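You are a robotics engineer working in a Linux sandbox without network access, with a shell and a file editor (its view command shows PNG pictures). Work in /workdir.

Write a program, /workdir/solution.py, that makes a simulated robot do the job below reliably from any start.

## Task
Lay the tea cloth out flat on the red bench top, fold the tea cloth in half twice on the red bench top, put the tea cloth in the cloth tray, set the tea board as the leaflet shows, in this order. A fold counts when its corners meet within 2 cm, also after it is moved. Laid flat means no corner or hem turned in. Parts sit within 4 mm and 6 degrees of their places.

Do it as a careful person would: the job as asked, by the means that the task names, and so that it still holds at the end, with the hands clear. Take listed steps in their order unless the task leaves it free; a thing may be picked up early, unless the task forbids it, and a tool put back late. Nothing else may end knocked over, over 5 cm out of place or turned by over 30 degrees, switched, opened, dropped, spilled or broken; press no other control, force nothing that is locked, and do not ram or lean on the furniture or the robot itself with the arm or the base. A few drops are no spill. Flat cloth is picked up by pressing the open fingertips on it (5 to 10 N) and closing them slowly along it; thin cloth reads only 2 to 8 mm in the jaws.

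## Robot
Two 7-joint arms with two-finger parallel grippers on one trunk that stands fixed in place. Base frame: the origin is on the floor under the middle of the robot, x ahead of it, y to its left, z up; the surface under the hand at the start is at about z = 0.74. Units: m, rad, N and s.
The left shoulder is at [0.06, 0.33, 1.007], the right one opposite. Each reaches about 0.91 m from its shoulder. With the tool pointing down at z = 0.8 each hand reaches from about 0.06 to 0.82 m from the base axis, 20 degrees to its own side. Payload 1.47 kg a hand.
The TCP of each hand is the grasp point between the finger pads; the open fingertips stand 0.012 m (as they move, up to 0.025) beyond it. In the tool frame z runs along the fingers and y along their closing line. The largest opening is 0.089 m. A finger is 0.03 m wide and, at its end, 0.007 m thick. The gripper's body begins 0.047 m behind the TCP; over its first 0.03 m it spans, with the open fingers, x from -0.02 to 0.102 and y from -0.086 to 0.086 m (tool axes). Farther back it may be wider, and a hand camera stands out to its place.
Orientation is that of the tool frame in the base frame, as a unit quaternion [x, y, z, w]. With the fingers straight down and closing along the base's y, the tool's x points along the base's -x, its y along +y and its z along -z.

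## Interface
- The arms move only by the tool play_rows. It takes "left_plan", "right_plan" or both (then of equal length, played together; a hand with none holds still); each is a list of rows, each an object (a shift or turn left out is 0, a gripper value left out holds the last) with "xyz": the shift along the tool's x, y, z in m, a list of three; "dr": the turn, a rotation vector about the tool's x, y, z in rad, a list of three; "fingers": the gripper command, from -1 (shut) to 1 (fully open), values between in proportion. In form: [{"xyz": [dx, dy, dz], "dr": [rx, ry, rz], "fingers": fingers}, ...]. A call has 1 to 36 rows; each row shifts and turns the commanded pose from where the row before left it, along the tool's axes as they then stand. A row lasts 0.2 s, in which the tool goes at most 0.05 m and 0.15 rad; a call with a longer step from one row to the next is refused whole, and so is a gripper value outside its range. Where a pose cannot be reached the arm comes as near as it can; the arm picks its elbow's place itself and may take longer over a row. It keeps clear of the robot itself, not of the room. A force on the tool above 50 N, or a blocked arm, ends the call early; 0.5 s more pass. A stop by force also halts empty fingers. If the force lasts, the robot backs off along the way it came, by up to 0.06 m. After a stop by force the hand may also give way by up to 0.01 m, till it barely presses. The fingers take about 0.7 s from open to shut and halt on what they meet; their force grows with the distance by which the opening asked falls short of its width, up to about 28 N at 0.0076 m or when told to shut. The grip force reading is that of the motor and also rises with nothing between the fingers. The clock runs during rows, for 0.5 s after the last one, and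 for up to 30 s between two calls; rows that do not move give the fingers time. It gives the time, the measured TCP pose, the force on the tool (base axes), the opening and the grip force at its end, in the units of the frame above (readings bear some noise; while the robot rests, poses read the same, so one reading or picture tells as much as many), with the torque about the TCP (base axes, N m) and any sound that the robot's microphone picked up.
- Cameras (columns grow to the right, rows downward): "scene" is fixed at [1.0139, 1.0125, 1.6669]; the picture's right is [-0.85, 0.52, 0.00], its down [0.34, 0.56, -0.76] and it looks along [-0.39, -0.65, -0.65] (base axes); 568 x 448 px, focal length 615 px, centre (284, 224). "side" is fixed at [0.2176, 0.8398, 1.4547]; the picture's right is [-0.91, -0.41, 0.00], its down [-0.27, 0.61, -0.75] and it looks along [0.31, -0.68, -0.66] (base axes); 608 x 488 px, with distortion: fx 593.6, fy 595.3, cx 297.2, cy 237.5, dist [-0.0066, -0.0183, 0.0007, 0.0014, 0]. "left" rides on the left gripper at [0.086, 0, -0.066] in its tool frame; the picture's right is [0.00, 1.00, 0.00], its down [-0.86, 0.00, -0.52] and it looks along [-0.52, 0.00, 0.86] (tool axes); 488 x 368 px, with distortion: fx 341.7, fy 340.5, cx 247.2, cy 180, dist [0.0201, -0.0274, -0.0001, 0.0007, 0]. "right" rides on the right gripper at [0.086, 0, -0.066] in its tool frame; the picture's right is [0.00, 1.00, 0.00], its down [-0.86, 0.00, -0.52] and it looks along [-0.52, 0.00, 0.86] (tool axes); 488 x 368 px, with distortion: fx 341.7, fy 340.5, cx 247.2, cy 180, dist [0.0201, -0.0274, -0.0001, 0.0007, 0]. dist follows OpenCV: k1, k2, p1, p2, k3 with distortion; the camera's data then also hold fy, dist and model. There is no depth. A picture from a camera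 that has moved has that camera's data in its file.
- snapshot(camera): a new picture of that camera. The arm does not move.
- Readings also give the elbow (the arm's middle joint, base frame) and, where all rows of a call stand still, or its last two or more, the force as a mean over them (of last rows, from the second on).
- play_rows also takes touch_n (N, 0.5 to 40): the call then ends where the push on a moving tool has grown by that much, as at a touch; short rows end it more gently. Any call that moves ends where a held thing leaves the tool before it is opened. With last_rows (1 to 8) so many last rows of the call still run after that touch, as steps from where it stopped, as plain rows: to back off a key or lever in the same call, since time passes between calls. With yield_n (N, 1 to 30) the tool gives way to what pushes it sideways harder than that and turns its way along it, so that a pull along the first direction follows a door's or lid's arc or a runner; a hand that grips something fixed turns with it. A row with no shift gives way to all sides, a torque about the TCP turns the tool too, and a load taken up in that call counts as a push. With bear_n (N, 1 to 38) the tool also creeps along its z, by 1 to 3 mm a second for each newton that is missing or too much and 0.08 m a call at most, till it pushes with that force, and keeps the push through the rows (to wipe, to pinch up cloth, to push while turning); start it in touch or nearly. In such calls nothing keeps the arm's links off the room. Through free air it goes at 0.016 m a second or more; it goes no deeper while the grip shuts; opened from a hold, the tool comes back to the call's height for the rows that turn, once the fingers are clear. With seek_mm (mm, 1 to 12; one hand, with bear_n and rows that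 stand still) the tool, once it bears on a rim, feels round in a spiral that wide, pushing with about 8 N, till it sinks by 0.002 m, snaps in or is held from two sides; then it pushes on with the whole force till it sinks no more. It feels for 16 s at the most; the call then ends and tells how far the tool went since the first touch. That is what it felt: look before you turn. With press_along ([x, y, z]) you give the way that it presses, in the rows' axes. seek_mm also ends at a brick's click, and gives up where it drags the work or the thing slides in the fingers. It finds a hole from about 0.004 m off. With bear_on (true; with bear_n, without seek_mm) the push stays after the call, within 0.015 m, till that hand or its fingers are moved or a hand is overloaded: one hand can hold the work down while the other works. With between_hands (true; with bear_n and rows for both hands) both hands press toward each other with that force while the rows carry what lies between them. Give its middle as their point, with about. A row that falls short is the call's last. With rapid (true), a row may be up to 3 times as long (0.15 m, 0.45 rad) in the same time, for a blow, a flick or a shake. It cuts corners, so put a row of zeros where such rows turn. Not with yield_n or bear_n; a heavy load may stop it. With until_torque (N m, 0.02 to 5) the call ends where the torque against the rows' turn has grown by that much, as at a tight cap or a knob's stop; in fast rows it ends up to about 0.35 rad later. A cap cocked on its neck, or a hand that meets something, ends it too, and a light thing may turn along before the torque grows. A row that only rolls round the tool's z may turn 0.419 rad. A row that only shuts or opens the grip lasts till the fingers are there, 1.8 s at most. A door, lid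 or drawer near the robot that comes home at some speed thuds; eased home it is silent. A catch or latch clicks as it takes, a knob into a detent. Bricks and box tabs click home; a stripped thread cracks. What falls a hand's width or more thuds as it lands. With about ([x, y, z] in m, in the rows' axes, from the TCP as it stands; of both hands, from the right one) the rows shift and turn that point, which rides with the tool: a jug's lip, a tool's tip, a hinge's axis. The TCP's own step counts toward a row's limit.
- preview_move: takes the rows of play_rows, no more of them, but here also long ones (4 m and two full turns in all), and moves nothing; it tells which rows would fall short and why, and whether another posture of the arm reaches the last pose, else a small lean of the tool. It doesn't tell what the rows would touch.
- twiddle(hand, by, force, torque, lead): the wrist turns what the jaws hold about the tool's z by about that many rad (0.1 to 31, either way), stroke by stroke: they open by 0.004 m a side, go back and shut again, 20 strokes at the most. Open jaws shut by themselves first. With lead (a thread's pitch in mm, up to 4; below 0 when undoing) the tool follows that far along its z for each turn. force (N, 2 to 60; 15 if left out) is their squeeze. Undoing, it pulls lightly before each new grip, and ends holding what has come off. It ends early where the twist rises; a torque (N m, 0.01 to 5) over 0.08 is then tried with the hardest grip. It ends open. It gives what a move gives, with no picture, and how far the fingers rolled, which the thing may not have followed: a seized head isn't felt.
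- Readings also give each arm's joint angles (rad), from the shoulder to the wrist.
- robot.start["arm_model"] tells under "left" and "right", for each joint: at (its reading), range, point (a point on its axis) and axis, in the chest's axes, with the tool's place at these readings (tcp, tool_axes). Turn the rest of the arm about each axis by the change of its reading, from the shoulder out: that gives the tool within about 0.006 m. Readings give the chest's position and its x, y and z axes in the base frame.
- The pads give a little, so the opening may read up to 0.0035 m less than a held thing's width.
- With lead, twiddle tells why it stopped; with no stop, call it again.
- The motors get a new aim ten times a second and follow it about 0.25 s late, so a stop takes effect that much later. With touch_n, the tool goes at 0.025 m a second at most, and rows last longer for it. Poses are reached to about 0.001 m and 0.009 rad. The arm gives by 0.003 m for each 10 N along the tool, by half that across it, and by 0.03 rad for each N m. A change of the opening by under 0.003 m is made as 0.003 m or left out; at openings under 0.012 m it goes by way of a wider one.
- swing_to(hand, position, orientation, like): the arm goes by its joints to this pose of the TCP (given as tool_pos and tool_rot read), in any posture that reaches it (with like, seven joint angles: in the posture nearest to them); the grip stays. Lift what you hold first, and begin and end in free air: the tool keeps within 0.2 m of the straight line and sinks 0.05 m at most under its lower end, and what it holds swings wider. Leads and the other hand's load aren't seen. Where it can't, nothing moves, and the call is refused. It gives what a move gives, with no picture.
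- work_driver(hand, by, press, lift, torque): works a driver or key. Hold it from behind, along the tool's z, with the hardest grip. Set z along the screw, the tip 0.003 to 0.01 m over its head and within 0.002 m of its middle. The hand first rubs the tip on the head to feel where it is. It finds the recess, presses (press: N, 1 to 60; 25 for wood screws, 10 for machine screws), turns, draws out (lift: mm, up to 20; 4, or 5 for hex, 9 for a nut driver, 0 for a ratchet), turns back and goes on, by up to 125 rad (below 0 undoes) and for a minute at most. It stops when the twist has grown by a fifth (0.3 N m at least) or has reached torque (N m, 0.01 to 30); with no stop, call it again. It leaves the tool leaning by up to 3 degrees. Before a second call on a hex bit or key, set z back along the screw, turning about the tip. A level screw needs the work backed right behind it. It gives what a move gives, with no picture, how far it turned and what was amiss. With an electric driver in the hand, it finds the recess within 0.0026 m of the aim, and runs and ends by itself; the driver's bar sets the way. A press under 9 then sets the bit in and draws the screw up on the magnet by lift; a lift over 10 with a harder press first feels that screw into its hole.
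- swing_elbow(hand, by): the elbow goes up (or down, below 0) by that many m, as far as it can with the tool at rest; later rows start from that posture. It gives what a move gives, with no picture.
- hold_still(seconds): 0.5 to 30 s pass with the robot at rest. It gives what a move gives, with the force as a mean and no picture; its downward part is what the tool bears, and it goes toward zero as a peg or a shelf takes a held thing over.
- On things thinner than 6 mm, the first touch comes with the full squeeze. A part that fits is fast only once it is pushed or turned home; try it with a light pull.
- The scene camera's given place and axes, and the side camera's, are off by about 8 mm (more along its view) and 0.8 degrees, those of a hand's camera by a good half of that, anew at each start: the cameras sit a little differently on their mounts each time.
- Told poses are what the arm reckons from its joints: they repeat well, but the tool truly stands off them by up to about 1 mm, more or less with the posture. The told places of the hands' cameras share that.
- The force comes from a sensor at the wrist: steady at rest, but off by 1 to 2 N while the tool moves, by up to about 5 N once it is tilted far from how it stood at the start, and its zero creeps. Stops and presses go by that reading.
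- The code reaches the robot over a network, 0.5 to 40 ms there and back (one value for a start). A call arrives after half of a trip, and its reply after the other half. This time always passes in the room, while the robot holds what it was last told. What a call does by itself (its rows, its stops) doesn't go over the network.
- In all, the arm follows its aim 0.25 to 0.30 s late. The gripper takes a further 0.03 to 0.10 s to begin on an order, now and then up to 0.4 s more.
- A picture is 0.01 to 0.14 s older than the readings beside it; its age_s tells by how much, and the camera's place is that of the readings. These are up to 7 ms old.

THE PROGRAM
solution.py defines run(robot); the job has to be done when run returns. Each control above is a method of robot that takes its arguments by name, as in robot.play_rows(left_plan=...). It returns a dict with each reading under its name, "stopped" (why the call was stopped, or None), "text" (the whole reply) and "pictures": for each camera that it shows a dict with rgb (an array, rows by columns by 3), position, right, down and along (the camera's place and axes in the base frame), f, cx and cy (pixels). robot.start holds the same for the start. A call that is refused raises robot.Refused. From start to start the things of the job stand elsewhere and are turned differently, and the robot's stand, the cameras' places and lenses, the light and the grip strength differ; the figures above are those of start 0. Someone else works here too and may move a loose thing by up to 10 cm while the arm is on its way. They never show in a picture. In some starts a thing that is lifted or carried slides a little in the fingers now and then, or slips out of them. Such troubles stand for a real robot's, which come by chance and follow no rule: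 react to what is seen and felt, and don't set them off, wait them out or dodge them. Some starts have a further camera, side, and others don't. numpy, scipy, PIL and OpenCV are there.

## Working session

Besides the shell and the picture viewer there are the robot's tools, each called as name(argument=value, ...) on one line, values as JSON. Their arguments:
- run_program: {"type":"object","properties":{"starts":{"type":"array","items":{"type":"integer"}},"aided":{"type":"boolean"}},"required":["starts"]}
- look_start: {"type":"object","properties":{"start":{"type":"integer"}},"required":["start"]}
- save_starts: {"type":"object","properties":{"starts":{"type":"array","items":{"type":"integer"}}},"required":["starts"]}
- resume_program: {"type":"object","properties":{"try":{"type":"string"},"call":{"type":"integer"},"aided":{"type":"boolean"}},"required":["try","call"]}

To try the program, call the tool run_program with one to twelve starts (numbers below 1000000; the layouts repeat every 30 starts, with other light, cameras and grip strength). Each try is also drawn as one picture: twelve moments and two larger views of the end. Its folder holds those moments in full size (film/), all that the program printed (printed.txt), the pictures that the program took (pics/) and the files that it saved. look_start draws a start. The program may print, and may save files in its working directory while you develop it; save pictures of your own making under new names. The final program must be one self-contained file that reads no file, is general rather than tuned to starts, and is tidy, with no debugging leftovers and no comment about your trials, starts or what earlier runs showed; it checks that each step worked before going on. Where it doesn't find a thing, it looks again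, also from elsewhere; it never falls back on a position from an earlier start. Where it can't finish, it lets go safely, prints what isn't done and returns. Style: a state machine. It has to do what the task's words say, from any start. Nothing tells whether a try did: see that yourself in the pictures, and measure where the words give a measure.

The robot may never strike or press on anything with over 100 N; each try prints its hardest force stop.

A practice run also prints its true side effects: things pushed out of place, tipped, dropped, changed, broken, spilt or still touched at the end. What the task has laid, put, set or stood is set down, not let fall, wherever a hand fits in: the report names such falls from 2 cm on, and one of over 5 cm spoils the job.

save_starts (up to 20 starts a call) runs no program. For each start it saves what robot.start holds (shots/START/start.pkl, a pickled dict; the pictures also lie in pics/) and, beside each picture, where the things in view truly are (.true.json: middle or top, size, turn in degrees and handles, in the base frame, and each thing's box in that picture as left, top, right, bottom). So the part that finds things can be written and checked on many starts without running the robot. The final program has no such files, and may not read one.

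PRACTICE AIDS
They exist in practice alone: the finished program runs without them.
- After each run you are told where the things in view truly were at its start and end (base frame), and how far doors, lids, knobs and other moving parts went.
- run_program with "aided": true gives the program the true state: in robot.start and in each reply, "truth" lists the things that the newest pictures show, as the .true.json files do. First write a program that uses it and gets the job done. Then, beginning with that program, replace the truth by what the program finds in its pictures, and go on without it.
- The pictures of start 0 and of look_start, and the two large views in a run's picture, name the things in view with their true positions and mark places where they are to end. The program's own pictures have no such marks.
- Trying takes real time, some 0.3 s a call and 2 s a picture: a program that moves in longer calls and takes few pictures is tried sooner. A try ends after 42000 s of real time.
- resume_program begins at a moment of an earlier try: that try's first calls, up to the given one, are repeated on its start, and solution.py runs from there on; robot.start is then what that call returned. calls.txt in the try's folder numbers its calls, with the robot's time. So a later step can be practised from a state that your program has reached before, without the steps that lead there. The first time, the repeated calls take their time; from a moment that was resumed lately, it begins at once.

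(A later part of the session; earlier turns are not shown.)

```bash
cd /workdir; cat dev/m_bench.py
```

```text
# A kind of part: the radius and height of its rim, its full height, the width at which it is gripped
# and the fingertips' height there, and its looks (size, green, blue, hollowness) with their leeway.
Kind = namedtuple("Kind", "name count radius rim height width grip looks leeway")
POT = Kind("pot", 1, 0.029, 0.062, 0.062, 0.058, 0.035, (1.02, 0.69, 0.0, 0.65), (0.03, 0.05, 0.05, 0.25))
STRAINER = Kind("strainer", 1, 0.029, 0.045, 0.045, 0.058, 0.037, (1.015, 0.49, 0.11, 0.13), (0.03, 0.04, 0.05, 0.15))
LID = Kind("lid", 1, 0.0255, 0.009, 0.03, 0.017, 0.019, (1.02, 0.65, 0.02, -0.09), (0.03, 0.04, 0.05, 0.08))
CADDY = Kind("caddy", 1, 0.022, 0.064, 0.064, 0.044, 0.036, (0.98, 0.0, -0.3, -0.1), (0.03, 0.2, 0.12, 0.1))
CUP = Kind("cup", 4, 0.022, 0.038, 0.038, 0.044, 0.018, (1.035, 0.7, 0.0, 0.45), (0.03, 0.05, 0.05, 0.18))
KINDS = (POT, STRAINER, LID, CADDY, CUP)

BOARD_SIZE, BOARD_TOP = np.array([0.252, 0.148]), 0.022
TRAY_SIZE, TRAY_TOP = np.array([0.21, 0.21]), 0.035
LEAFLET_SIZE, LEAFLET_TOP = np.array([0.42, 0.193]), 0.27
RECESSES = np.array([  # x and y on the board, and radius
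    [-0.048, 0.038, 0.0247], [0.048, 0.038, 0.0228],
    [-0.096, -0.038, 0.0137], [-0.032, -0.038, 0.0137], [0.032, -0.038, 0.0137], [0.096, -0.038, 0.0137]])
MAP = Grid([0.1, -0.9], [1.0, 1.1], 0.005)
FAN = np.array([heading(angle) for angle in np.arange(0, 2 * PI, PI / 16)])


class Part:
    """A part, its place, the level on which it stands, and how doubtful its sighting was."""

    def __init__(self, kind, at, base=0.0, doubt=0.0):
        self.kind, self.at, self.base, self.doubt = kind, at, base, doubt


class Box(namedtuple("Box", "centre yaw size")):
    """A rectangular thing on the bench."""

    def place(self, local):
        return self.centre + turned(local, self.yaw)

    def distance(self, points):
        """How far points are outside it; below 0 within."""
        beyond = abs(turned(points - self.centre, -self.yaw)) - self.size / 2
        return norm(np.maximum(beyond, 0)) + np.minimum(beyond.max(-1), 0)


def find_box(layer, size, least):
    """The rectangle that best covers a marked patch of the map, or None."""
    half = int(norm(size) / 2 / MAP.cell) + 5
    cells = MAP.cell * np.moveaxis(np.mgrid[-half:half + 1, -half:half + 1], 0, -1)
    best, found = least, None
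    for yaw in np.radians(np.arange(-135, 45 if size[0] != size[1] else -45, 2)):
        distance = Box(np.zeros(2), yaw, size).distance(cells)
        inside = np.clip(0.5 - distance / MAP.cell, 0, 1)
        around = (1 - inside) * (distance < 0.02)
        score = cv2.filter2D(layer.astype(np.float32), -1, inside / inside.sum() - 0.5 * around / around.sum())
        if score.max() > best:
            best, found = score.max(), Box(MAP.low + MAP.cell * np.array(np.unravel_index(score.argmax(), score.shape)), yaw, size)
    return found


def colour_maps(views):
    """For each cell of the map, how many views show it, show bare bench, the board's and the tray's wood."""
    maps = np.zeros((4,) + MAP.shape)
    for view in views:
        green, blue, _ = np.moveaxis(view.tints(), -1, 0)
        yellow = green - blue
        bare = (abs(yellow) < 0.2) & (green > -0.2) & (green < 0.28)
        board = (yellow > 0.48) & (blue < -0.14) & (green > 0.24) & (green < 0.45)
        tray = (yellow > 0.22) & (yellow < 0.48) & (green > 0.08) & (green < 0.3)
        for layer, mask, height in zip(maps, (np.ones_like(bare), bare, board, tray), (0, 0, BOARD_TOP, 0.012)):
            image, shown = view.plan(MAP, BENCH_Z + height, mask.astype(np.float32))
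            layer += image * shown
    return maps[0], maps[1], maps[2] / np.maximum(maps[0], 1), maps[3] / np.maximum(maps[0], 1)


def fit_circle(grid, image, shown, centre, radius, reaches):
    """Fits a circle to the places where an image falls off outward. Also returns the share that fits."""
    for far in reaches:
        offsets = np.linspace(-far, far, 25) * grid.cell
        ways = FAN[grid.sample(shown.astype(np.float32), centre + (radius + 3 * grid.cell) * FAN) > 0.99]
        if len(ways) < 12:
            return centre, radius, 0.0
        profiles = grid.sample(image, centre + (radius + offsets[:, None]) * ways[:, None])
        points = centre + (radius + falls(profiles, offsets))[:, None] * ways
        fit = optimize.least_squares(lambda x: (norm(points - x[:2]) - x[2]) / grid.cell, np.r_[centre, radius],
                                     loss="cauchy", f_scale=0.4, x_scale=grid.cell)
        centre, radius = fit.x[:2], fit.x[2]
    return centre, radius, (abs(fit.fun) < 0.7).sum() / len(FAN)


def find_parts(view, base=0.0):
    """The parts that stand upright at a level in a picture, known by their rims."""
    level = BENCH_Z + base + 0.04
    depth = view.eye[2] - level
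    corners = view.ground(np.array([[0, 0], [0, 1], [1, 0], [1, 1]]) * view.rgb.shape[1::-1], level)[:, :2]
    grid = Grid(np.maximum(corners.min(0), view.eye[:2] - 1.3 * depth), np.minimum(corners.max(0), view.eye[:2] + 1.3 * depth),
                max(depth / view.K[0, 0], 0.0008))
    image, shown = view.plan(grid, level, view.tints())
    green, blue, light = np.moveaxis(image, -1, 0)
    pale = light + (green - blue) / 3 - blue
    slope = np.array(np.gradient(cv2.GaussianBlur(pale, (0, 0), 1.0))) * ndimage.binary_erosion(shown, iterations=3)
    slope = (slope / (np.hypot(*slope) + 0.03)).astype(np.float32)
    radii = np.array([kind.radius * depth / (depth + 0.04 - kind.rim) for kind in KINDS])
    scores = []
    for radius in radii / grid.cell:
        steps = np.mgrid[-int(radius) - 4:int(radius) + 5, -int(radius) - 4:int(radius) + 5]
        ring = np.exp(-(np.hypot(*steps) - radius) ** 2 / 2)
        scores.append(-sum(cv2.filter2D(slope[k], -1, ring * steps[k] / radius / ring.sum()) for k in (0, 1)))
    best = np.max(scores, axis=0)
    parts = []
    for cell in np.argwhere((best == ndimage.maximum_filter(best, int(2 * radii.min() / grid.cell))) & (best > 0.33)):
        guess = radii[np.argmax([score[tuple(cell)] for score in scores])]
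        centre, radius, share = fit_circle(grid, pale, shown, grid.low + grid.cell * cell, guess, (3.5, 2.5))

        def band(layer, inner, outer):
            return np.median(grid.sample(layer, centre + radius * np.linspace(inner, outer, 4)[:, None, None] * FAN))

        looks = band(green, 0.6, 0.9), band(blue, 0.6, 0.9), band(pale, 0.88, 0.95) - band(pale, 0.6, 0.75)
        odds = [norm((np.r_[radius / size, looks] - kind.looks) / kind.leeway) for kind, size in zip(KINDS, radii)]
        if share > 0.6 and min(odds) < 4.5:
            kind = KINDS[np.argmin(odds)]
            at = view.ground(view.project(np.r_[centre, level]), BENCH_Z + base + kind.rim)[:2]
            parts.append(Part(kind, at, base, min(odds) + 8 * (1 - share) + 2 * norm(at - view.eye[:2]) / depth))
    return parts


def board_edges():
    """Points along the edges of the board, and the way outward at each."""
    normals = np.repeat([[1, 0], [-1, 0], [0, 1], [0, -1]], 20, axis=0)
    along = np.tile(np.linspace(-0.9, 0.9, 20), 4)[:, None] * abs(normals[:, ::-1])
    return (normals + along) * BOARD_SIZE / 2, normals


def fit_board(views, board, mount, calibrate):
    """Fits the board to its edges in pictures from above; to calibrate, also the camera's seat on its mount."""
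    points, normals = board_edges()
    level = BENCH_Z + BOARD_TOP
    spread = np.r_[0.004, 0.004, 0.008, 0.008, 0.008, 0.008] * calibrate
    state = np.r_[np.zeros(6), board.centre, board.yaw, 0]
    for far in (0.018, 0.006, 0.004):
        offsets, found = np.linspace(-far, far, 41), []
        for view in views:
            view.seat(mount + state[:6] * spread)
            lines = state[6:8] + turned(points[:, None] + offsets[:, None] * normals[:, None], state[8])
            pixels = view.project(np.dstack([lines, np.full(lines.shape[:2], level)])).astype(np.float32)
            image = cv2.GaussianBlur(view.rgb[..., 1].astype(np.float32), (0, 0), 0.7)
            shown = cv2.remap(view.clear, pixels, None, cv2.INTER_NEAREST).all(1)
            edges = points + falls(cv2.remap(image, pixels, None, cv2.INTER_CUBIC), offsets)[:, None] * normals
            found.append((view, view.project(np.c_[state[6:8] + turned(edges, state[8]), np.full(len(edges), level)]), shown))

        def misfit(x):
            return np.concatenate([
                (((turned(view.seat(mount + x[:6] * spread).ground(pixels, level)[:, :2] - x[6:8], -x[8]) - points) * normals).sum(1)
                 - x[9])[shown] for view, pixels, shown in found])

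        state = optimize.least_squares(lambda x: np.r_[misfit(x) / 0.0004, x[:6], x[9] / 0.0005], state, loss="cauchy",
                                       x_scale=np.r_[np.ones(6), 0.003, 0.003, 0.01, 0.001]).x
    if (abs(misfit(state)) < 0.0008).sum() < 40 * len(views):
        raise Trouble("the board's edges are not where they were expected")
    return Box(state[6:8], state[8], BOARD_SIZE), mount + state[:6] * spread


def recess_darkness(view, board):
    """How much darker the picture is within the recesses than around them."""
    rings = board.place(RECESSES[:, None, None, :2] + (RECESSES[:, 2, None] + [-0.003, 0.004])[..., None, None] * FAN)
    light = lookup(view.tints()[..., 2], view.project(np.concatenate([rings, np.full(rings.shape[:-1] + (1,), BENCH_Z + BOARD_TOP)], -1)))
    return np.median(light[:, 1] - light[:, 0], axis=1)


class Bench:
    """What is known of the bench top and the things on it."""

    def __init__(self, arms):
        self.arms = arms
        self.board = self.tray = self.leaflet = self.zone = None
        self.loose, self.seated = [], []

    def survey(self):
        arms, views = self.arms, []
        for number, (x, left, right) in enumerate(((0.38, 0.32, -0.3), (0.68, 0.32, -0.3), (0.68, 0.64, 0.02), (0.38, 0.64, 0.02))):
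            poses = {hand: view_pose(above([x, y], 0), 0.5, PI, hand=hand) for hand, y in zip(HANDS, (left, right))}
            arms.move(poses, width=OPEN)
            views += [arms.view(hand) for hand in HANDS]
        if self.outline(views)[1][0] < -0.58:
            for x in (0.38, 0.66):
                arms.move({"right": view_pose(above([x, -0.56], 0), 0.5, PI, hand="right")})
                views.append(arms.view("right"))
        self.read(views)
        arms.rest["right"] = pose_at("right", [0.4, max(self.ends[0] - 0.04, -0.55), 1.08], PI)
        arms.move(arms.rest)

    def outline(self, views):
        """The bench's near edge, and its ends."""
        bare = largest(ndimage.binary_opening(colour_maps(views)[1] > 0.6, iterations=2))
        rows, columns = np.flatnonzero(bare.sum(1) > 60), np.flatnonzero(bare.sum(0) > 25)
        if not len(rows) or not len(columns):
            raise Trouble("the bench is not in view")
        return MAP.low[0] + MAP.cell * rows[0], MAP.low[1] + MAP.cell * columns[[0, -1]]

    def read(self, views):
        cells = MAP.points()
        seen, bare, board, tray = colour_maps(views)
        self.near, self.ends = self.outline(views)
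        self.top = (cells[..., 0] >= self.near) & (cells[..., 1] >= self.ends[0]) & (cells[..., 1] <= self.ends[1])
        taken = self.top & (bare < 0.6)
        found = find_box(board * self.top, BOARD_SIZE, 0.25), find_box(tray * self.top, TRAY_SIZE, 0.25) or self.tray
        if None in found:
            raise Trouble("the board or the tray is not in view")
        self.take_board(found[0])
        self.tray = found[1]
        taken &= (self.board.distance(cells) > 0.012) & (self.tray.distance(cells) > 0.012)
        self.leaflet = find_box(taken * np.where(seen > 0, 1.0, 0.5), LEAFLET_SIZE, 0.35) or Box(np.array([2.0, 0]), 0, LEAFLET_SIZE)
        taken &= self.leaflet.distance(cells) > 0.012
        self.loose = []
        for part in sorted((part for view in views for part in find_parts(view)), key=lambda part: part.doubt):
            if (self.near - 0.02 < part.at[0] < 0.88 and self.leaflet.distance(part.at) > 0 and self.board.distance(part.at) > 0
                    and all(norm(part.at - other.at) > 0.035 for other in self.loose)
                    and sum(other.kind is part.kind for other in self.loose) < part.kind.count):
                self.loose.append(part)
                taken &= norm(cells - part.at) > part.kind.radius + 0.008
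        self.unknown = taken & (seen == 0)
        self.clutter = ndimage.binary_opening(taken & (seen > 0), iterations=2)

    def heap(self):
        """The cells of the largest thing that is none of those known."""
        blob = largest(self.clutter & (MAP.points()[..., 0] < 0.86))
        if blob.sum() * MAP.cell ** 2 < 0.004:
            raise Trouble("the cloth is not on the bench")
        return blob

    def open_cells(self, grid, parts=True):
        """The cells of the bench top on which nothing known stands."""
        cells = grid.points()
        free = self.inset(cells) > 0.004
        for box in (self.board, self.tray, self.leaflet):
            free &= box.distance(cells) > 0.008
        for part in self.loose if parts else ():
            free &= norm(cells - part.at) > part.kind.radius + 0.012
        return free

    def choose_zone(self):
        """Picks the work place for the cloth, and the place of its first fold."""
        cells, free = MAP.points(), self.open_cells(MAP, False)
        costs = 8 * np.maximum(0.2 - MAP.cell * ndimage.distance_transform_cdt(free, "chessboard"), 0)
        costs += 3 * np.maximum(0.24 - self.leaflet.distance(cells), 0) + norm((cells - [0.48, 0]) * [0.6, 1])
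        costs += 3 * np.maximum(cells[..., 1] - 0.08, 0)
        for hand in HANDS:
            costs += 4 * np.maximum(reach(hand, cells + [0.15, SIDE[hand] * 0.06]) - 0.71, 0)
        for part in self.loose:
            costs += 0.03 * (abs(cells - part.at).max(-1) < 0.25)
        self.zone = cells[np.unravel_index(np.argmin(costs), costs.shape)]
        ahead = ~free & (abs(cells[..., 1] - self.zone[1]) < 0.16) & (cells[..., 0] > self.zone[0])
        self.far = cells[ahead][:, 0].min(initial=1.0)
        self.fold = np.array([max(self.near + 0.16, min(self.far - 0.2, 0.47)), self.zone[1]])

    def out_of_way(self, points):
        """How far points are from where the cloth and the hands need room."""
        return np.minimum(Box(self.zone, 0, np.array([0.49, 0.49])).distance(points),
                          Box(self.fold - [0.035, 0.25], 0, np.array([0.24, 0.2])).distance(points))

    def find_tray(self):
        self.arms.move({"left": view_pose(above(self.tray.centre - [0.03, 0], 0), 0.45, PI, hand="left")}, width=OPEN)
        tray = find_box(colour_maps([self.arms.view("left")])[3] * self.top, TRAY_SIZE, 0.25)
        if tray is None:
            raise Trouble("the tray is not where it was")
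        self.tray = tray

    def surroundings(self, points, skip=()):
        """The level distance from points to each thing on the bench, and the things' heights."""
        parts = [part for part in self.loose + self.seated if part not in skip]
        discs = [[*part.at, part.kind.radius, part.base + part.kind.rim + 0.008 * (part.kind is LID)] for part in parts]
        discs += [[*part.at, LID.width / 2, part.base + LID.height] for part in parts if part.kind is LID]
        discs += [[*cell, 0.014, 0.06 if cell[0] < 0.85 else 0.15] for cell in MAP.points()[::4, ::4][self.clutter[::4, ::4]]]
        discs = np.array(discs + [[2, 0, 0, 0]])
        points = np.asarray(points)[..., :2]
        boxes = [(self.board, BOARD_TOP), (self.tray, TRAY_TOP)] + [
            (self.leaflet._replace(size=LEAFLET_SIZE * [1, 1 - low]), LEAFLET_TOP * (low + 0.25)) for low in (0, 0.25, 0.5, 0.75)]
        distances = np.concatenate([norm(points[..., None, :] - discs[:, :2]) - discs[:, 2],
                                    np.stack([box.distance(points) for box, _ in boxes], -1)], -1)
        return distances, np.r_[discs[:, 3], [height for _, height in boxes]]

    def inset(self, points):
        """How far points are within the edges of the bench top."""
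        return np.minimum(points[..., 0] - self.near, np.minimum(points[..., 1] - self.ends[0], self.ends[1] - points[..., 1]))

    def take_board(self, box):
        """Keeps a newly seen place of the board, the same way round as before."""
        flip = self.board is not None and np.cos(box.yaw - self.board.yaw) < 0
        self.board = box._replace(yaw=wrap(box.yaw + PI * flip))

    def board_pose(self, height, turn=0.0, tilt=0.28):
        """A pose with the left camera over the board, so that it sees none of its sides."""
        yaw = easy_yaw("left", self.board.centre) + turn
        pose = np.r_[0, 0, 0, yaw, -tilt * heading(yaw)]
        pose[:3] = above(self.board.centre - 0.05 * heading(yaw), BOARD_TOP + height) - rotation(pose) @ CAMERA_AT
        return pose

    def calibrate(self):
        """Finds how the left camera sits on its mount, and which way round the board lies."""
        arms, views = self.arms, []
        for height, turn, tilt in ((0.4, 0, 0.3), (0.4, 1.5, 0.4), (0.22, 1.5, 0.2), (0.22, 0, 0.2), (0.22, -1.5, 0.2), (0.4, -1.5, 0.4)):
            arms.move({"left": self.board_pose(height, turn, tilt)}, width=OPEN)
            views.append(arms.view("left"))
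        arms.move({"left": arms.rest["left"]})
        board, arms.mounts["left"] = fit_board(views, self.board, np.zeros(6), True)
        self.board = max((board, board._replace(yaw=wrap(board.yaw + PI))), key=lambda box: recess_darkness(views[0], box).sum())

    def refit_board(self):
        self.board = fit_board([self.arms.view("left")], self.board, self.arms.mounts["left"], False)[0]
```

```bash
cd /workdir; cat dev/mock3.py; cat dev/seq.sh dev/pics.sh dev/names.py
```

```text
"""kinematic mock of the whole job with real survey data and a drawn cloth: catches exceptions, hand gaps and reach"""
import sys,pickle,os,time,inspect; sys.path.insert(0,'/workdir'); sys.path.insert(0,'/workdir/dev')
os.makedirs('/tmp/mock',exist_ok=True)
import numpy as np,cv2
start=pickle.load(open('/workdir/shots/0/start.pkl','rb')); os.chdir('/tmp/mock')
import solution as S
from scipy.spatial.transform import Rotation as Rot
QUIET='-q' in sys.argv
L0=S.log
if QUIET: S.log=lambda *a: L0(*a) if str(a[0]).startswith(('TROUBLE','stow','zone','Trace','SHORT')) or 'Error' in str(a[0]) else None
def load(path):
    D,T=pickle.load(open(path,'rb')); out=[]
    for tag,h,d,p,tr in D:
        v=S.View.__new__(S.View); v.__dict__.update(d); v.tag=tag; out.append(v)
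    return out,T
def stack(): 
    f=sys._getframe(); n=[]
    while f: n.append(f.f_code.co_name); f=f.f_back
    return n
class Robot:
    class Refused(Exception): pass
    def __init__(s): s.start=dict(start); s.r=dict(s.start); s.n=0; s.told=set(); s.hangs=0; s.judged=0
    def rep(s,**k): s.n+=1; return dict(s.r,stopped=None,text='',**k)
    def warn(s,tag,*a):
        key=(tag,[n for n in stack() if n not in ('stack','warn','play_rows','call','play','move','shift')][0])
        if key not in s.told: s.told.add(key); print('  ',*key,*a)
    def play_rows(s,left_plan=None,right_plan=None,**o):
        assert not(left_plan and right_plan) or len(left_plan)==len(right_plan)
        part='take' in stack()
        for i in range(len(left_plan or right_plan)):
            assert i<36
            for h,P in(('left',left_plan),('right',right_plan)):
                if not P: continue
                r=P[i]; R=Rot.from_quat(s.r[h+'_tool_rot']); assert S.norm(r.get('xyz',[0]))<=.0501 and S.norm(r.get('dr',[0]))<=.1501,r
                s.r[h+'_tool_pos']=np.array(s.r[h+'_tool_pos'])+R.apply(r.get('xyz',[0,0,0]))
                s.r[h+'_tool_rot']=(R*Rot.from_rotvec(r.get('dr',[0,0,0]))).as_quat()
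                if 'fingers' in r:
                    w=(r['fingers']+1)/2*.089; s.r[h+'_width']=w if w>0 else s.r[h+'_width']-.021 if part else .0024
            a=S.Arms(s); a.last=s.r; g=S.hand_gap(a.pose('left'),a.pose('right'))
            if g<0.0: s.warn('GAP',round(g,3),a.pose('left'),a.pose('right'))
            for h in S.HANDS:
                p=a.pose(h); d=S.wrist_distance(h,p)
                if d>.655 or d<.15: s.warn('REACH '+h,round(d,3),p)
                if abs(S.twist(h,p,p[3]))>2.8: s.warn('TWIST '+h,round(S.twist(h,p,p[3]),2),p)
                b=Robot.job.bench
                if b.zone is not None and not part and p[2]<1.0 and not {'carry','let_go','put_down','seat','take_up'}&set(stack()):
                    sh=S.hand_shape(s.r[h+'_width']); C=p[:3]+sh[:,:3]@S.rotation(p).T; cl=b.clutter; b.clutter=cl&False; D,H=b.surroundings(C); b.clutter=cl
                    G=np.hypot(np.maximum(D,0),np.maximum(C[:,2:]-.74-H,0))-sh[:,3:]
                    if G.min()<0 and 'stow' not in stack(): s.warn('HIT '+h,round(G.min(),3),'height',H[np.argmin(G.min(0))],p)
        s.r['time']+=.2*(i+1)+.5
        return s.rep()
    def swing_to(s,hand,position,orientation,like=None): s.r[hand+'_tool_pos']=position; s.r[hand+'_tool_rot']=orientation; return s.rep()
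    def hold_still(s,seconds): s.r['time']+=seconds; return s.rep()
    def snapshot(s,camera):
        if camera=='scene': return dict(truth=[])
        N=stack(); b=Robot.job.bench
        if not {'look','hanging_tip','find_tray'}&set(N): return dict(pictures={camera:start['pictures'][camera]},truth=[])
        R=Rot.from_quat(s.r[camera+'_tool_rot']).as_matrix(); A=R@S.CAMERA_AXES; o=S.OTHER[camera]
        pic=dict(start['pictures'][camera],right=A[:,0],down=A[:,1],along=A[:,2],position=s.r[camera+'_tool_pos']+R@S.CAMERA_AT)
        im=np.zeros((368,488,3),np.uint8)+np.uint8([130,60,55]); v=S.View(dict(pic,rgb=im),.089); p=np.array(s.r[o+'_tool_pos']); col=(210,180,150)
        def rect(c,a,b_,yaw=0): return np.c_[c+S.turned(np.array([[a*i,b_*j] for i,j in((1,1),(1,-1),(-1,-1),(-1,1))])/2,yaw),np.full(4,.742)]
        if 'hanging_tip' in N:
            s.hangs+=1; L=.25 if s.hangs<9 else .41; Ro=Rot.from_quat(s.r[o+'_tool_rot']).as_matrix()
            P=p+np.array([[0,0,0],[.02,.01,L],[.05,0,L-.06],[-.05,0,L-.06],[0,.05,L-.06],[0,-.05,L-.06]])@Ro.T
        elif 'find_tray' in N: P=rect(b.tray.centre,.21,.21,b.tray.yaw); col=(160,92,72)
        elif 'judge' in N or 'shift_heap' in N:
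            s.judged+='judge' in N; P=rect(Robot.job.cloth_at,.15,.15) if s.judged<2 else rect(b.zone,*[(.2,.29),(.27,.29),(.297,.297)][min(s.judged-2,2)],.1)
        elif 'loose_corners' in N: P=rect(b.fold-[.056,0],.146,.297)
        elif 'stow' in N or 'fold' in N: P=rect(b.tray.centre if s.r['left_tool_pos'][1]>b.zone[1]+.2 else Robot.job.cloth_at,.148,.148)
        else: P=rect(b.zone,.295,.295)
        cv2.fillConvexPoly(im,cv2.convexHull((16*v.project(P)).astype(np.int32)),col,cv2.LINE_AA,4)
        return dict(pictures={camera:dict(pic,rgb=im)},truth=[])
init=S.Job.__init__
def keep(j,r): init(j,r); Robot.job=j
S.Job.__init__=keep; read=S.Bench.read; outline=S.Bench.outline; fp=S.find_parts; S.tip_from_views=lambda V,c: np.array([.01,0,-.25 if Robot.job.tries['hang']<2 else -.39]); S.held_error=S.side_shot=lambda *a:None
for n in [a for a in sys.argv[1:] if a[0]!='-']:
    V,T=load(f'/workdir/runs/071_start{n}/data.pkl'); t0=time.time(); sv=[v for v in V if v.tag=='survey']; print('==',n)
    S.Bench.read=lambda b,views: read(b,sv) if b.zone is None else setattr(b,'clutter',Robot.clutter.copy()); S.Bench.outline=lambda b,views: outline(b,sv)
    def cal(b):
        B=[v for v in V if v.tag=='board']; Robot.clutter=b.clutter.copy()
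        if B: b.board=max((b.board,b.board._replace(yaw=S.wrap(b.board.yaw+S.PI))),key=lambda x:S.recess_darkness(B[0],x).sum())
    S.Bench.calibrate=cal; S.Bench.refit_board=lambda b:None
    S.find_parts=lambda v,base=0: fp(v,base) if hasattr(v,'tag') else [S.Part(p.kind,p.at) for p in Robot.job.bench.loose]
    r=Robot(); S.run(r); print(n,'calls',r.n,'time %.0f cpu %.0f'%(r.r['time'],time.time()-t0),Robot.job.tries)
#!/bin/bash
# seq.sh PREFIX : compact state sequence of each run
cd /workdir; python3 - $1 <<'Q'
import sys,glob,re
for d in sorted(glob.glob('runs/%s_*'%sys.argv[1])):
    out=[];wall=0;last=None
    for l in open(d+'/log.txt'):
        if l.startswith('>'):
            w=l.split(); wall=w[-1]; s=w[1]
            k={'judge':'','clear':'c','hang':'h','take_up':'UP','open_kite':'K','lay_anew':'A','smooth':'S','wake':''}.get(s,s)
            if k: out.append(k+('@'+w[3] if s in('fold','stow','lay_anew','smooth','set_board') else ''))
            last=s
        elif l.startswith('TROUBLE'): out.append('!'+('' if 'let_go' in l else '('+' '.join(l.split()[2:5])+')'))
        elif last=='judge' and ' sides ' in l:
            m=re.search(r'(o\d+) .*area +([\d.]+).*true \(?([\w.]+)',l); out.append('[%s %s]'%(m[1],m[3]))
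        elif 'max2d' in l and l.startswith('   '): out.append('<'+l.split()[1]+'>')
        elif l.startswith('zone'): out.append(l.strip()[4:].split('parts')[0])
    print(d[-3:],'wall',wall,' '.join(out).replace('c c','cc').replace('c c','cc').replace('h h','hh').replace('h h','hh'))
Q
#!/bin/bash
# pics.sh cols scale RUN:first-last ... : montage of o*.png
cd /workdir; python3 - "$@" <<'Q'
import sys,glob,os,numpy as np; sys.path.insert(0,'/workdir/dev'); from mont import mont
cols=int(sys.argv[1]); F=[];L=[]
for a in sys.argv[3:]:
    r,n=a.split(':'); p,s=r.split('.'); d=glob.glob('runs/%s_start%s*'%(p,s))[0]; N=[]
    for x in n.split(','):
        x=[int(y) for y in x.split('-')]; N+=range(x[0],x[-1]+1)
    for k in N:
        f=d+'/o%02d.png'%k
        if os.path.exists(f): F.append(f); L.append('%s o%d'%(s,k))
mont(F,'view/a.png',cols,float(sys.argv[2]),L)
Q
import ast,sys,builtins
src=open('/workdir/solution.py').read(); t=ast.parse(src)
defs=set(dir(builtins))
for n in ast.walk(t):
    if isinstance(n,(ast.FunctionDef,ast.ClassDef)): defs.add(n.name)
    if isinstance(n,ast.Name) and isinstance(n.ctx,ast.Store): defs.add(n.id)
    if isinstance(n,ast.arg): defs.add(n.arg)
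    if isinstance(n,(ast.Import,ast.ImportFrom)): defs|={(a.asname or a.name).split('.')[0] for a in n.names}
    if isinstance(n,ast.ExceptHandler) and n.name: defs.add(n.name)
u={(n.id) for n in ast.walk(t) if isinstance(n,ast.Name) and n.id not in defs}
if u: print('undefined',u)
```

```bash
cd /workdir; for d in runs/074_*; do echo -n "${d:9} "; grep -E "SEAT|SEEK" $d/log.txt | awk '{ if ($1=="SEAT") printf "%s:%s ", substr($2,1,3), $4*1000; else printf "SEEK:%s ", $3*1000 }'; echo; done; grep -h "END" runs/074_*/log.txt | awk '{print}' | head -16; for d in runs/075_*; do grep -hE "max2d" $d/log.txt | grep -v raised | cut -c1-130 | sed "s/^/${d:14}/"; done
```

```text
start123 pot:4.2 SEEK:-1.3 str:34 SEEK:1.2 lid:6.6 SEEK:5.7 lid:10.9 SEEK:5 lid:-0.2 cad:9.3 SEEK:1.4 cup:-1.1 cup:0.4 cup:-0.5 cup:11.2 SEEK:11.1 cup:1.2 
start135 pot:8 SEEK:-1.7 str:0.9 lid:0.4 cad:-0.1 cup:8.4 SEEK:-0.8 cup:10 SEEK:0.4 cup:0.2 cup:-0.3 
start153 pot:0.2 str:-0.3 lid:4.6 SEEK:-2 cad:-0.7 cup:0.5 cup:0 cup:-0.6 cup:8.2 SEEK:-0.5 
start154 pot:8.5 SEEK:-3.2 str:0.3 lid:0.3 cad:-0.9 cup:-0.4 cup:8.5 SEEK:-0.7 cup:9.1 SEEK:-0.1 cup:8.6 SEEK:-0.3 
start160 pot:4.1 SEEK:-1.1 str:0 lid:5.5 SEEK:-2 cad:-0.8 cup:7.6 SEEK:-0.7 cup:-1.1 cup:8.1 SEEK:-0.1 cup:-0.6 
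start167 pot:-0.5 str:0.1 lid:-0.2 cad:-0.5 cup:8 SEEK:-0.7 cup:9.3 SEEK:0 cup:0.1 cup:-0.7 
start172 pot:-1 str:0.5 lid:5.1 SEEK:-2.6 cad:-0.3 cup:-0.3 cup:-1 cup:-0.2 cup:-0.8 
start176 pot:-0.8 str:0.2 cad:-0.3 cup:-0.6 cup:-0.8 cup:-0.4 cup:-0.3 
END pot (array([ -8.3 -12.5]) 0 [.752 .814])
END strainer (array([-1.2 -9.6]) 0 [.778 .823])
END lid (array([-1.2 -7.7]) 0 [.81 .84])
END caddy (array([-4.8 -8.7]) 0 [.752 .816])
END cup (array([-.1 -1.5]) 0 [.752 .79])
END cup (array([-.8 -1.6]) 0 [.752 .79])
END cup (array([-.4 -1.5]) 0 [.752 .79])
END cup (array([-1.   .3]) 0 [.752 .79])
END pot (array([-7.1 -3.1]) 0 [.752 .814])
END strainer (array([2.  .8]) 0 [.778 .823])
END lid (array([2.5 1. ]) 0 [.81 .84])
END caddy (array([.2 .5]) 0 [.752 .816])
END cup (array([.2 .7]) 0 [.752 .79])
END cup (array([ 1.1 -.8]) 0 [.752 .79])
END cup (array([-.2 -.7]) 0 [.752 .79])
END cup (array([ 1.3 -.1]) 0 [.752 .79])
180      max2d 22 max3d 22 [[4 4 3] [-3 0 5] [-6 -11 7] [6 7 2]] top .76
180      max2d 22 max3d 22 [[4 4 3] [-3 0 5] [-6 -11 7] [6 7 2]] top .76
180over tray max2d 28 max3d 28 [[11 10 9] [2 4 11] [-2 -7 13] [-11 -7 7]] top .786
180      max2d 28 max3d 28 [[10 10 8] [2 4 10] [-1 -7 13] [-11 -8 7]] top .772
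181      max2d 116 max3d 116 [[-8 30 2] [7 -13 1] [-56 -22 1] [56 7 1]] top .811
181      max2d 21 max3d 24 [[-8 -3 8] [6 5 2] [8 7 1] [-6 -9 12]] top .76
181      max2d 21 max3d 24 [[-8 -3 8] [6 5 2] [8 7 1] [-6 -9 12]] top .76
181over tray max2d 7 max3d 14 [[-3 1 15] [1 0 8] [2 2 6] [1 -5 18]] top .783
181      max2d 7 max3d 13 [[-4 1 14] [1 0 8] [2 2 6] [0 -5 17]] top .78
182      max2d 13 max3d 14 [[2 3 1] [-2 -8 9] [-3 1 8] [2 5 2]] top .763
182      max2d 13 max3d 14 [[2 3 1] [-2 -8 9] [-3 1 8] [2 5 2]] top .763
182over tray max2d 8 max3d 9 [[0 2 6] [-4 -3 13] [1 3 13] [2 0 8]] top .786
182      max2d 8 max3d 10 [[0 2 6] [-3 -4 13] [1 3 13] [2 0 8]] top .775
185      max2d 25 max3d 25 [[3 9 1] [1 6 4] [-2 1 4] [-3 -15 5]] top .764
185      max2d 25 max3d 25 [[3 9 1] [1 6 4] [-2 1 4] [-3 -15 5]] top .764
185over tray max2d 18 max3d 19 [[0 5 6] [3 5 8] [-1 3 9] [-1 -13 11]] top .783
185      max2d 18 max3d 18 [[-1 5 6] [2 6 8] [-1 3 9] [-1 -12 10]] top .777
195      max2d 13 max3d 14 [[4 1 3] [-3 4 1] [-6 -6 6] [6 0 1]] top .764
195      max2d 13 max3d 14 [[4 1 3] [-3 4 1] [-6 -6 6] [6 0 1]] top .764
195over tray max2d 14 max3d 14 [[1 -2 8] [1 8 9] [-1 0 11] [0 -6 6]] top .781
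195      max2d 14 max3d 14 [[1 -1 8] [1 8 9] [-2 0 11] [1 -6 6]] top .768
```

```bash
cd /workdir; for s in 180 181 182 185 195; do grep -hE "loose|chord|side \||ridge \||raised|TROUBLE" runs/075_start$s/log.txt | tail -8 | cut -c1-150 | sed "s/^/$s /"; done; dev/seq.sh 075 | cut -c1-420
```

```text
180 TROUBLE the grip on the cup is not right [ .338 -.111  .832] [ .401 -.55   1.079]
180    ridge | l [.615 .035 .76 ] w0.0031 
180 loose [[ .353 -.148]
180    ridge | l [ .464 -.064  .766] w0.0024 
180 raised max2d 297 max3d 297 [[-10 145 4] [9 -148 2] [8 -147 1] [-7 149 2]] top .823
180    side | r [ .437 -.131  .764] w0.0024 
180 loose [[ .365 -.152]
180 chord .06274453557224409 depth .01870358929630168 length .29065179899275567
181    ridge | l [.604 .224 .76 ] w0.0041 
181    ridge | l [ .421 -.065  .761] w0.0052 
181 loose [[ .341 -.151]
181    ridge | l [ .45  -.064  .765] w0.0023 
181 raised max2d 296 max3d 296 [[6 -145 1] [-9 144 1] [-7 148 1] [10 -148 1]] top .824
181    side | r [ .425 -.133  .764] w0.0023 
181 loose [[ .35  -.155]
181 chord .06495769621381595 depth .0201801332535112 length .2887427968656998
182    ridge | l [.46  .342 .76 ] w0.0031 
182    ridge | r [ .533 -.122  .761] w0.0031 
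182 loose [[ .338 -.151]
182    ridge | l [ .448 -.067  .766] w0.0025 
182 raised max2d 298 max3d 298 [[-8 147 1] [10 -149 6] [5 -146 6] [-8 148 3]] top .824
182    side | r [ .422 -.135  .764] w0.0025 
182 loose [[ .347 -.151]
182 chord .06553617387617502 depth .015374456428335567 length .2864356781313198
185 TROUBLE the folds are not clean [.347 .068 .989] [ .401 -.459  1.081]
185    ridge | l [.409 .036 .761] w0.0 
185 loose [[ .34  -.15 ]
185    ridge | l [ .449 -.065  .765] w0.0024 
185 raised max2d 297 max3d 297 [[-7 150 1] [-9 144 10] [6 -148 4] [9 -146 3]] top .825
185    side | r [ .424 -.132  .765] w0.0024 
185 loose [[ .345 -.142]
185 chord .06900753820822886 depth .008513308267094639 length .2788431436829029
195    ridge | l [.474 .236 .76 ] w0.004 
195 loose [[ .282 -.12 ]
195    ridge | l [ .391 -.034  .765] w0.0025 
195 raised max2d 298 max3d 298 [[-12 148 8] [10 -148 9] [10 -148 1] [-8 148 1]] top .825
195    side | r [ .365 -.101  .764] w0.0029 
195 loose [[ .295 -.126]
195 chord .062266698152453566 depth .020417665732955288 length .2930464460792891
180 wall 1497  [.525 .   ] near .325 far .82  cc !(grip on the) survey ccccc [o1 0.29] UP hh K [o4 0.78] A@262 [o5 0.92] S@281 [o6 0.98] fold@301 <22> stow@342 <22> <28> survey set_board@389
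181 wall 2338  [.48 .  ] near .275 far .795  ccccccc shift_heap survey cc [o2 0.16] <116> UP hhhhh K [o5 0.82] S@369 [o6 0.98] S@389 [o7 0.95] A@409 [o8 0.93] S@428 [o9 0.93] S@448 [o10 0.99] fold@468 <21> stow@509 <21> <7> survey set_board@551
182 wall 2000  [.485 .   ] near .175 far .75  cccccc shift_heap survey c [o2 0.17] UP hhhh K [o5 0.79] A@309 [o6 0.95] S@328 [o7 0.98] S@348 [o8 1.0] fold@368 <13> stow@409 <13> <8> survey set_board@451
183 wall 4840  [ .46  -.145] near .275 far .645  ccccccc [o1 0.21] UP hhhh K [o4 0.75] A@294 [o5 0.77] A@313 [o6 0.84] S@332 [o7 0.95] S@352 [o8 0.98] A@372 !(left hand fell) [o9 0.5] UP hh K K K [o16 0.48] A@539 !(left hand fell) ! ! ! [o17 0.21] UP hh K K !(move was stopped:) [o22 0.46] A@677 [o23 0.47] UP hh K K K K K
185 wall 2608  [.48 .  ] near .275 far .78  cccccc !(grip on the) survey cccc [o1 0.3] UP hh K [o4 0.8] S@283 [o5 0.93] S@303 [o6 0.99] fold@323 !(folds are not) [o11 0.31] UP hhh K [o14 0.93] S@508 [o15 0.99] fold@528 <25> stow@569 <25> <18> survey set_board@611
191 wall 2499  [ .52 -.05] near .32 far .8049999999999999  ccccccc [o1 0.23] UP hhh K [o4 0.6] A@250 [o5 0.94] S@269 [o6 0.91] S@289 [o7 0.96] A@309 [o8 0.94] S@328 [o9 0.9] S@348 [o10 0.91] A@368 !(left hand fell) ! ! ! !(left hand fell) ! ! ! survey c [o11 0.91] S@410 [o12 0.92] S@430 [o13 0.96] UP hh K [o16 0.94] S@549 [o17 0.92] S@569 [o18 0.93] A@589 [o19 0.88] S@608 [o20 0.96] S@628 [o21 0.92] A@648 [o22 0.9] S
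195 wall 1829  [.39 .03] near .17 far .61  ccccccccc [o1 0.19] UP hh K [o4 0.77] A@251 [o5 0.85] S@270 [o6 0.94] S@290 [o7 0.9] A@310 [o8 0.81] S@329 [o9 0.94] S@349 [o10 1.0] fold@369 <13> stow@410 <13> <14> survey set_board@452
198 wall 4389  [ .54  -.055] near .375 far .845  cccccc [o1 0.24] UP hhh K [o4 0.59] A@249 [o5 0.91] S@268 [o6 0.94] S@288 [o7 0.98] fold@308 !(left hand fell) ! ! ! [o8 0.5] A@330 [o9 0.96] S@349 [o10 0.99] S@369 [o11 0.97] A@389 [o12 0.94] S@408 [o13 0.97] S@428 [o14 0.98] A@448 [o15 0.89] S@467 [o16 0.88] S@487 [o17 0.99] UP hh K K !(left hand fell) ! ! ! [o21 0.38] UP hh K !(right hand fell) [o22 0.24] UP hh K K 
199 wall 5892  [ .525 -.08 ] near .325 far .89  cccccc [o1 0.21] UP hhhh K !(move was stopped:) [o3 0.38] UP hhh K K [o8 0.69] A@401 [o9 0.89] S@420 [o10 0.89] S@440 [o11 0.96] A@460 [o12 0.82] S@479 [o13 0.92] S@499 [o14 0.96] A@519 [o15 0.82] S@538 [o16 0.94] S@558 [o17 0.98] fold@578 !(short side was) [o22 0.3] UP hhhh K [o25 0.92] S@791 [o26 0.94] S@811 !(left hand fell) ! ! ! [o27 0.97] A@837 [o28 0.92] S@856 [o
206 wall 5219  [ .48  -.095] near .27 far .715  ccccccccc [o1 0.19] UP hh K K K [o8 0.68] A@299 [o9 0.85] S@318 [o10 0.87] A@338 !(left hand fell) [o11 0.67] A@354 [o12 0.63] UP hh K K K K K K [o25 0.58] A@585 [o26 0.77] A@604 !(left hand fell) [o27 0.22] UP hhhhh K [o30 0.68] A@814 [o31 0.8] S@833 [o32 0.87] A@853 [o33 0.91] S@872 [o34 0.98] fold@892 !(folds are not) [o39 0.31] UP hh K
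207 wall 3368  [ .425 -.02 ] near .225 far .65  ccccccc [o1 0.28] UP hh K [o4 0.76] A@220 [o5 0.87] S@239 [o6 0.88] S@259 [o7 0.98] A@279 [o8 0.83] S@298 [o9 0.93] S@318 [o10 0.97] A@338 [o11 0.92] S@357 [o12 0.95] S@377 [o13 0.95] UP hh K K K K K K K K K K
209 wall 2750  [ .475 -.125] near .27 far .795  cccccc [o1 0.25] UP hhh K K K K K K K K K K K
```

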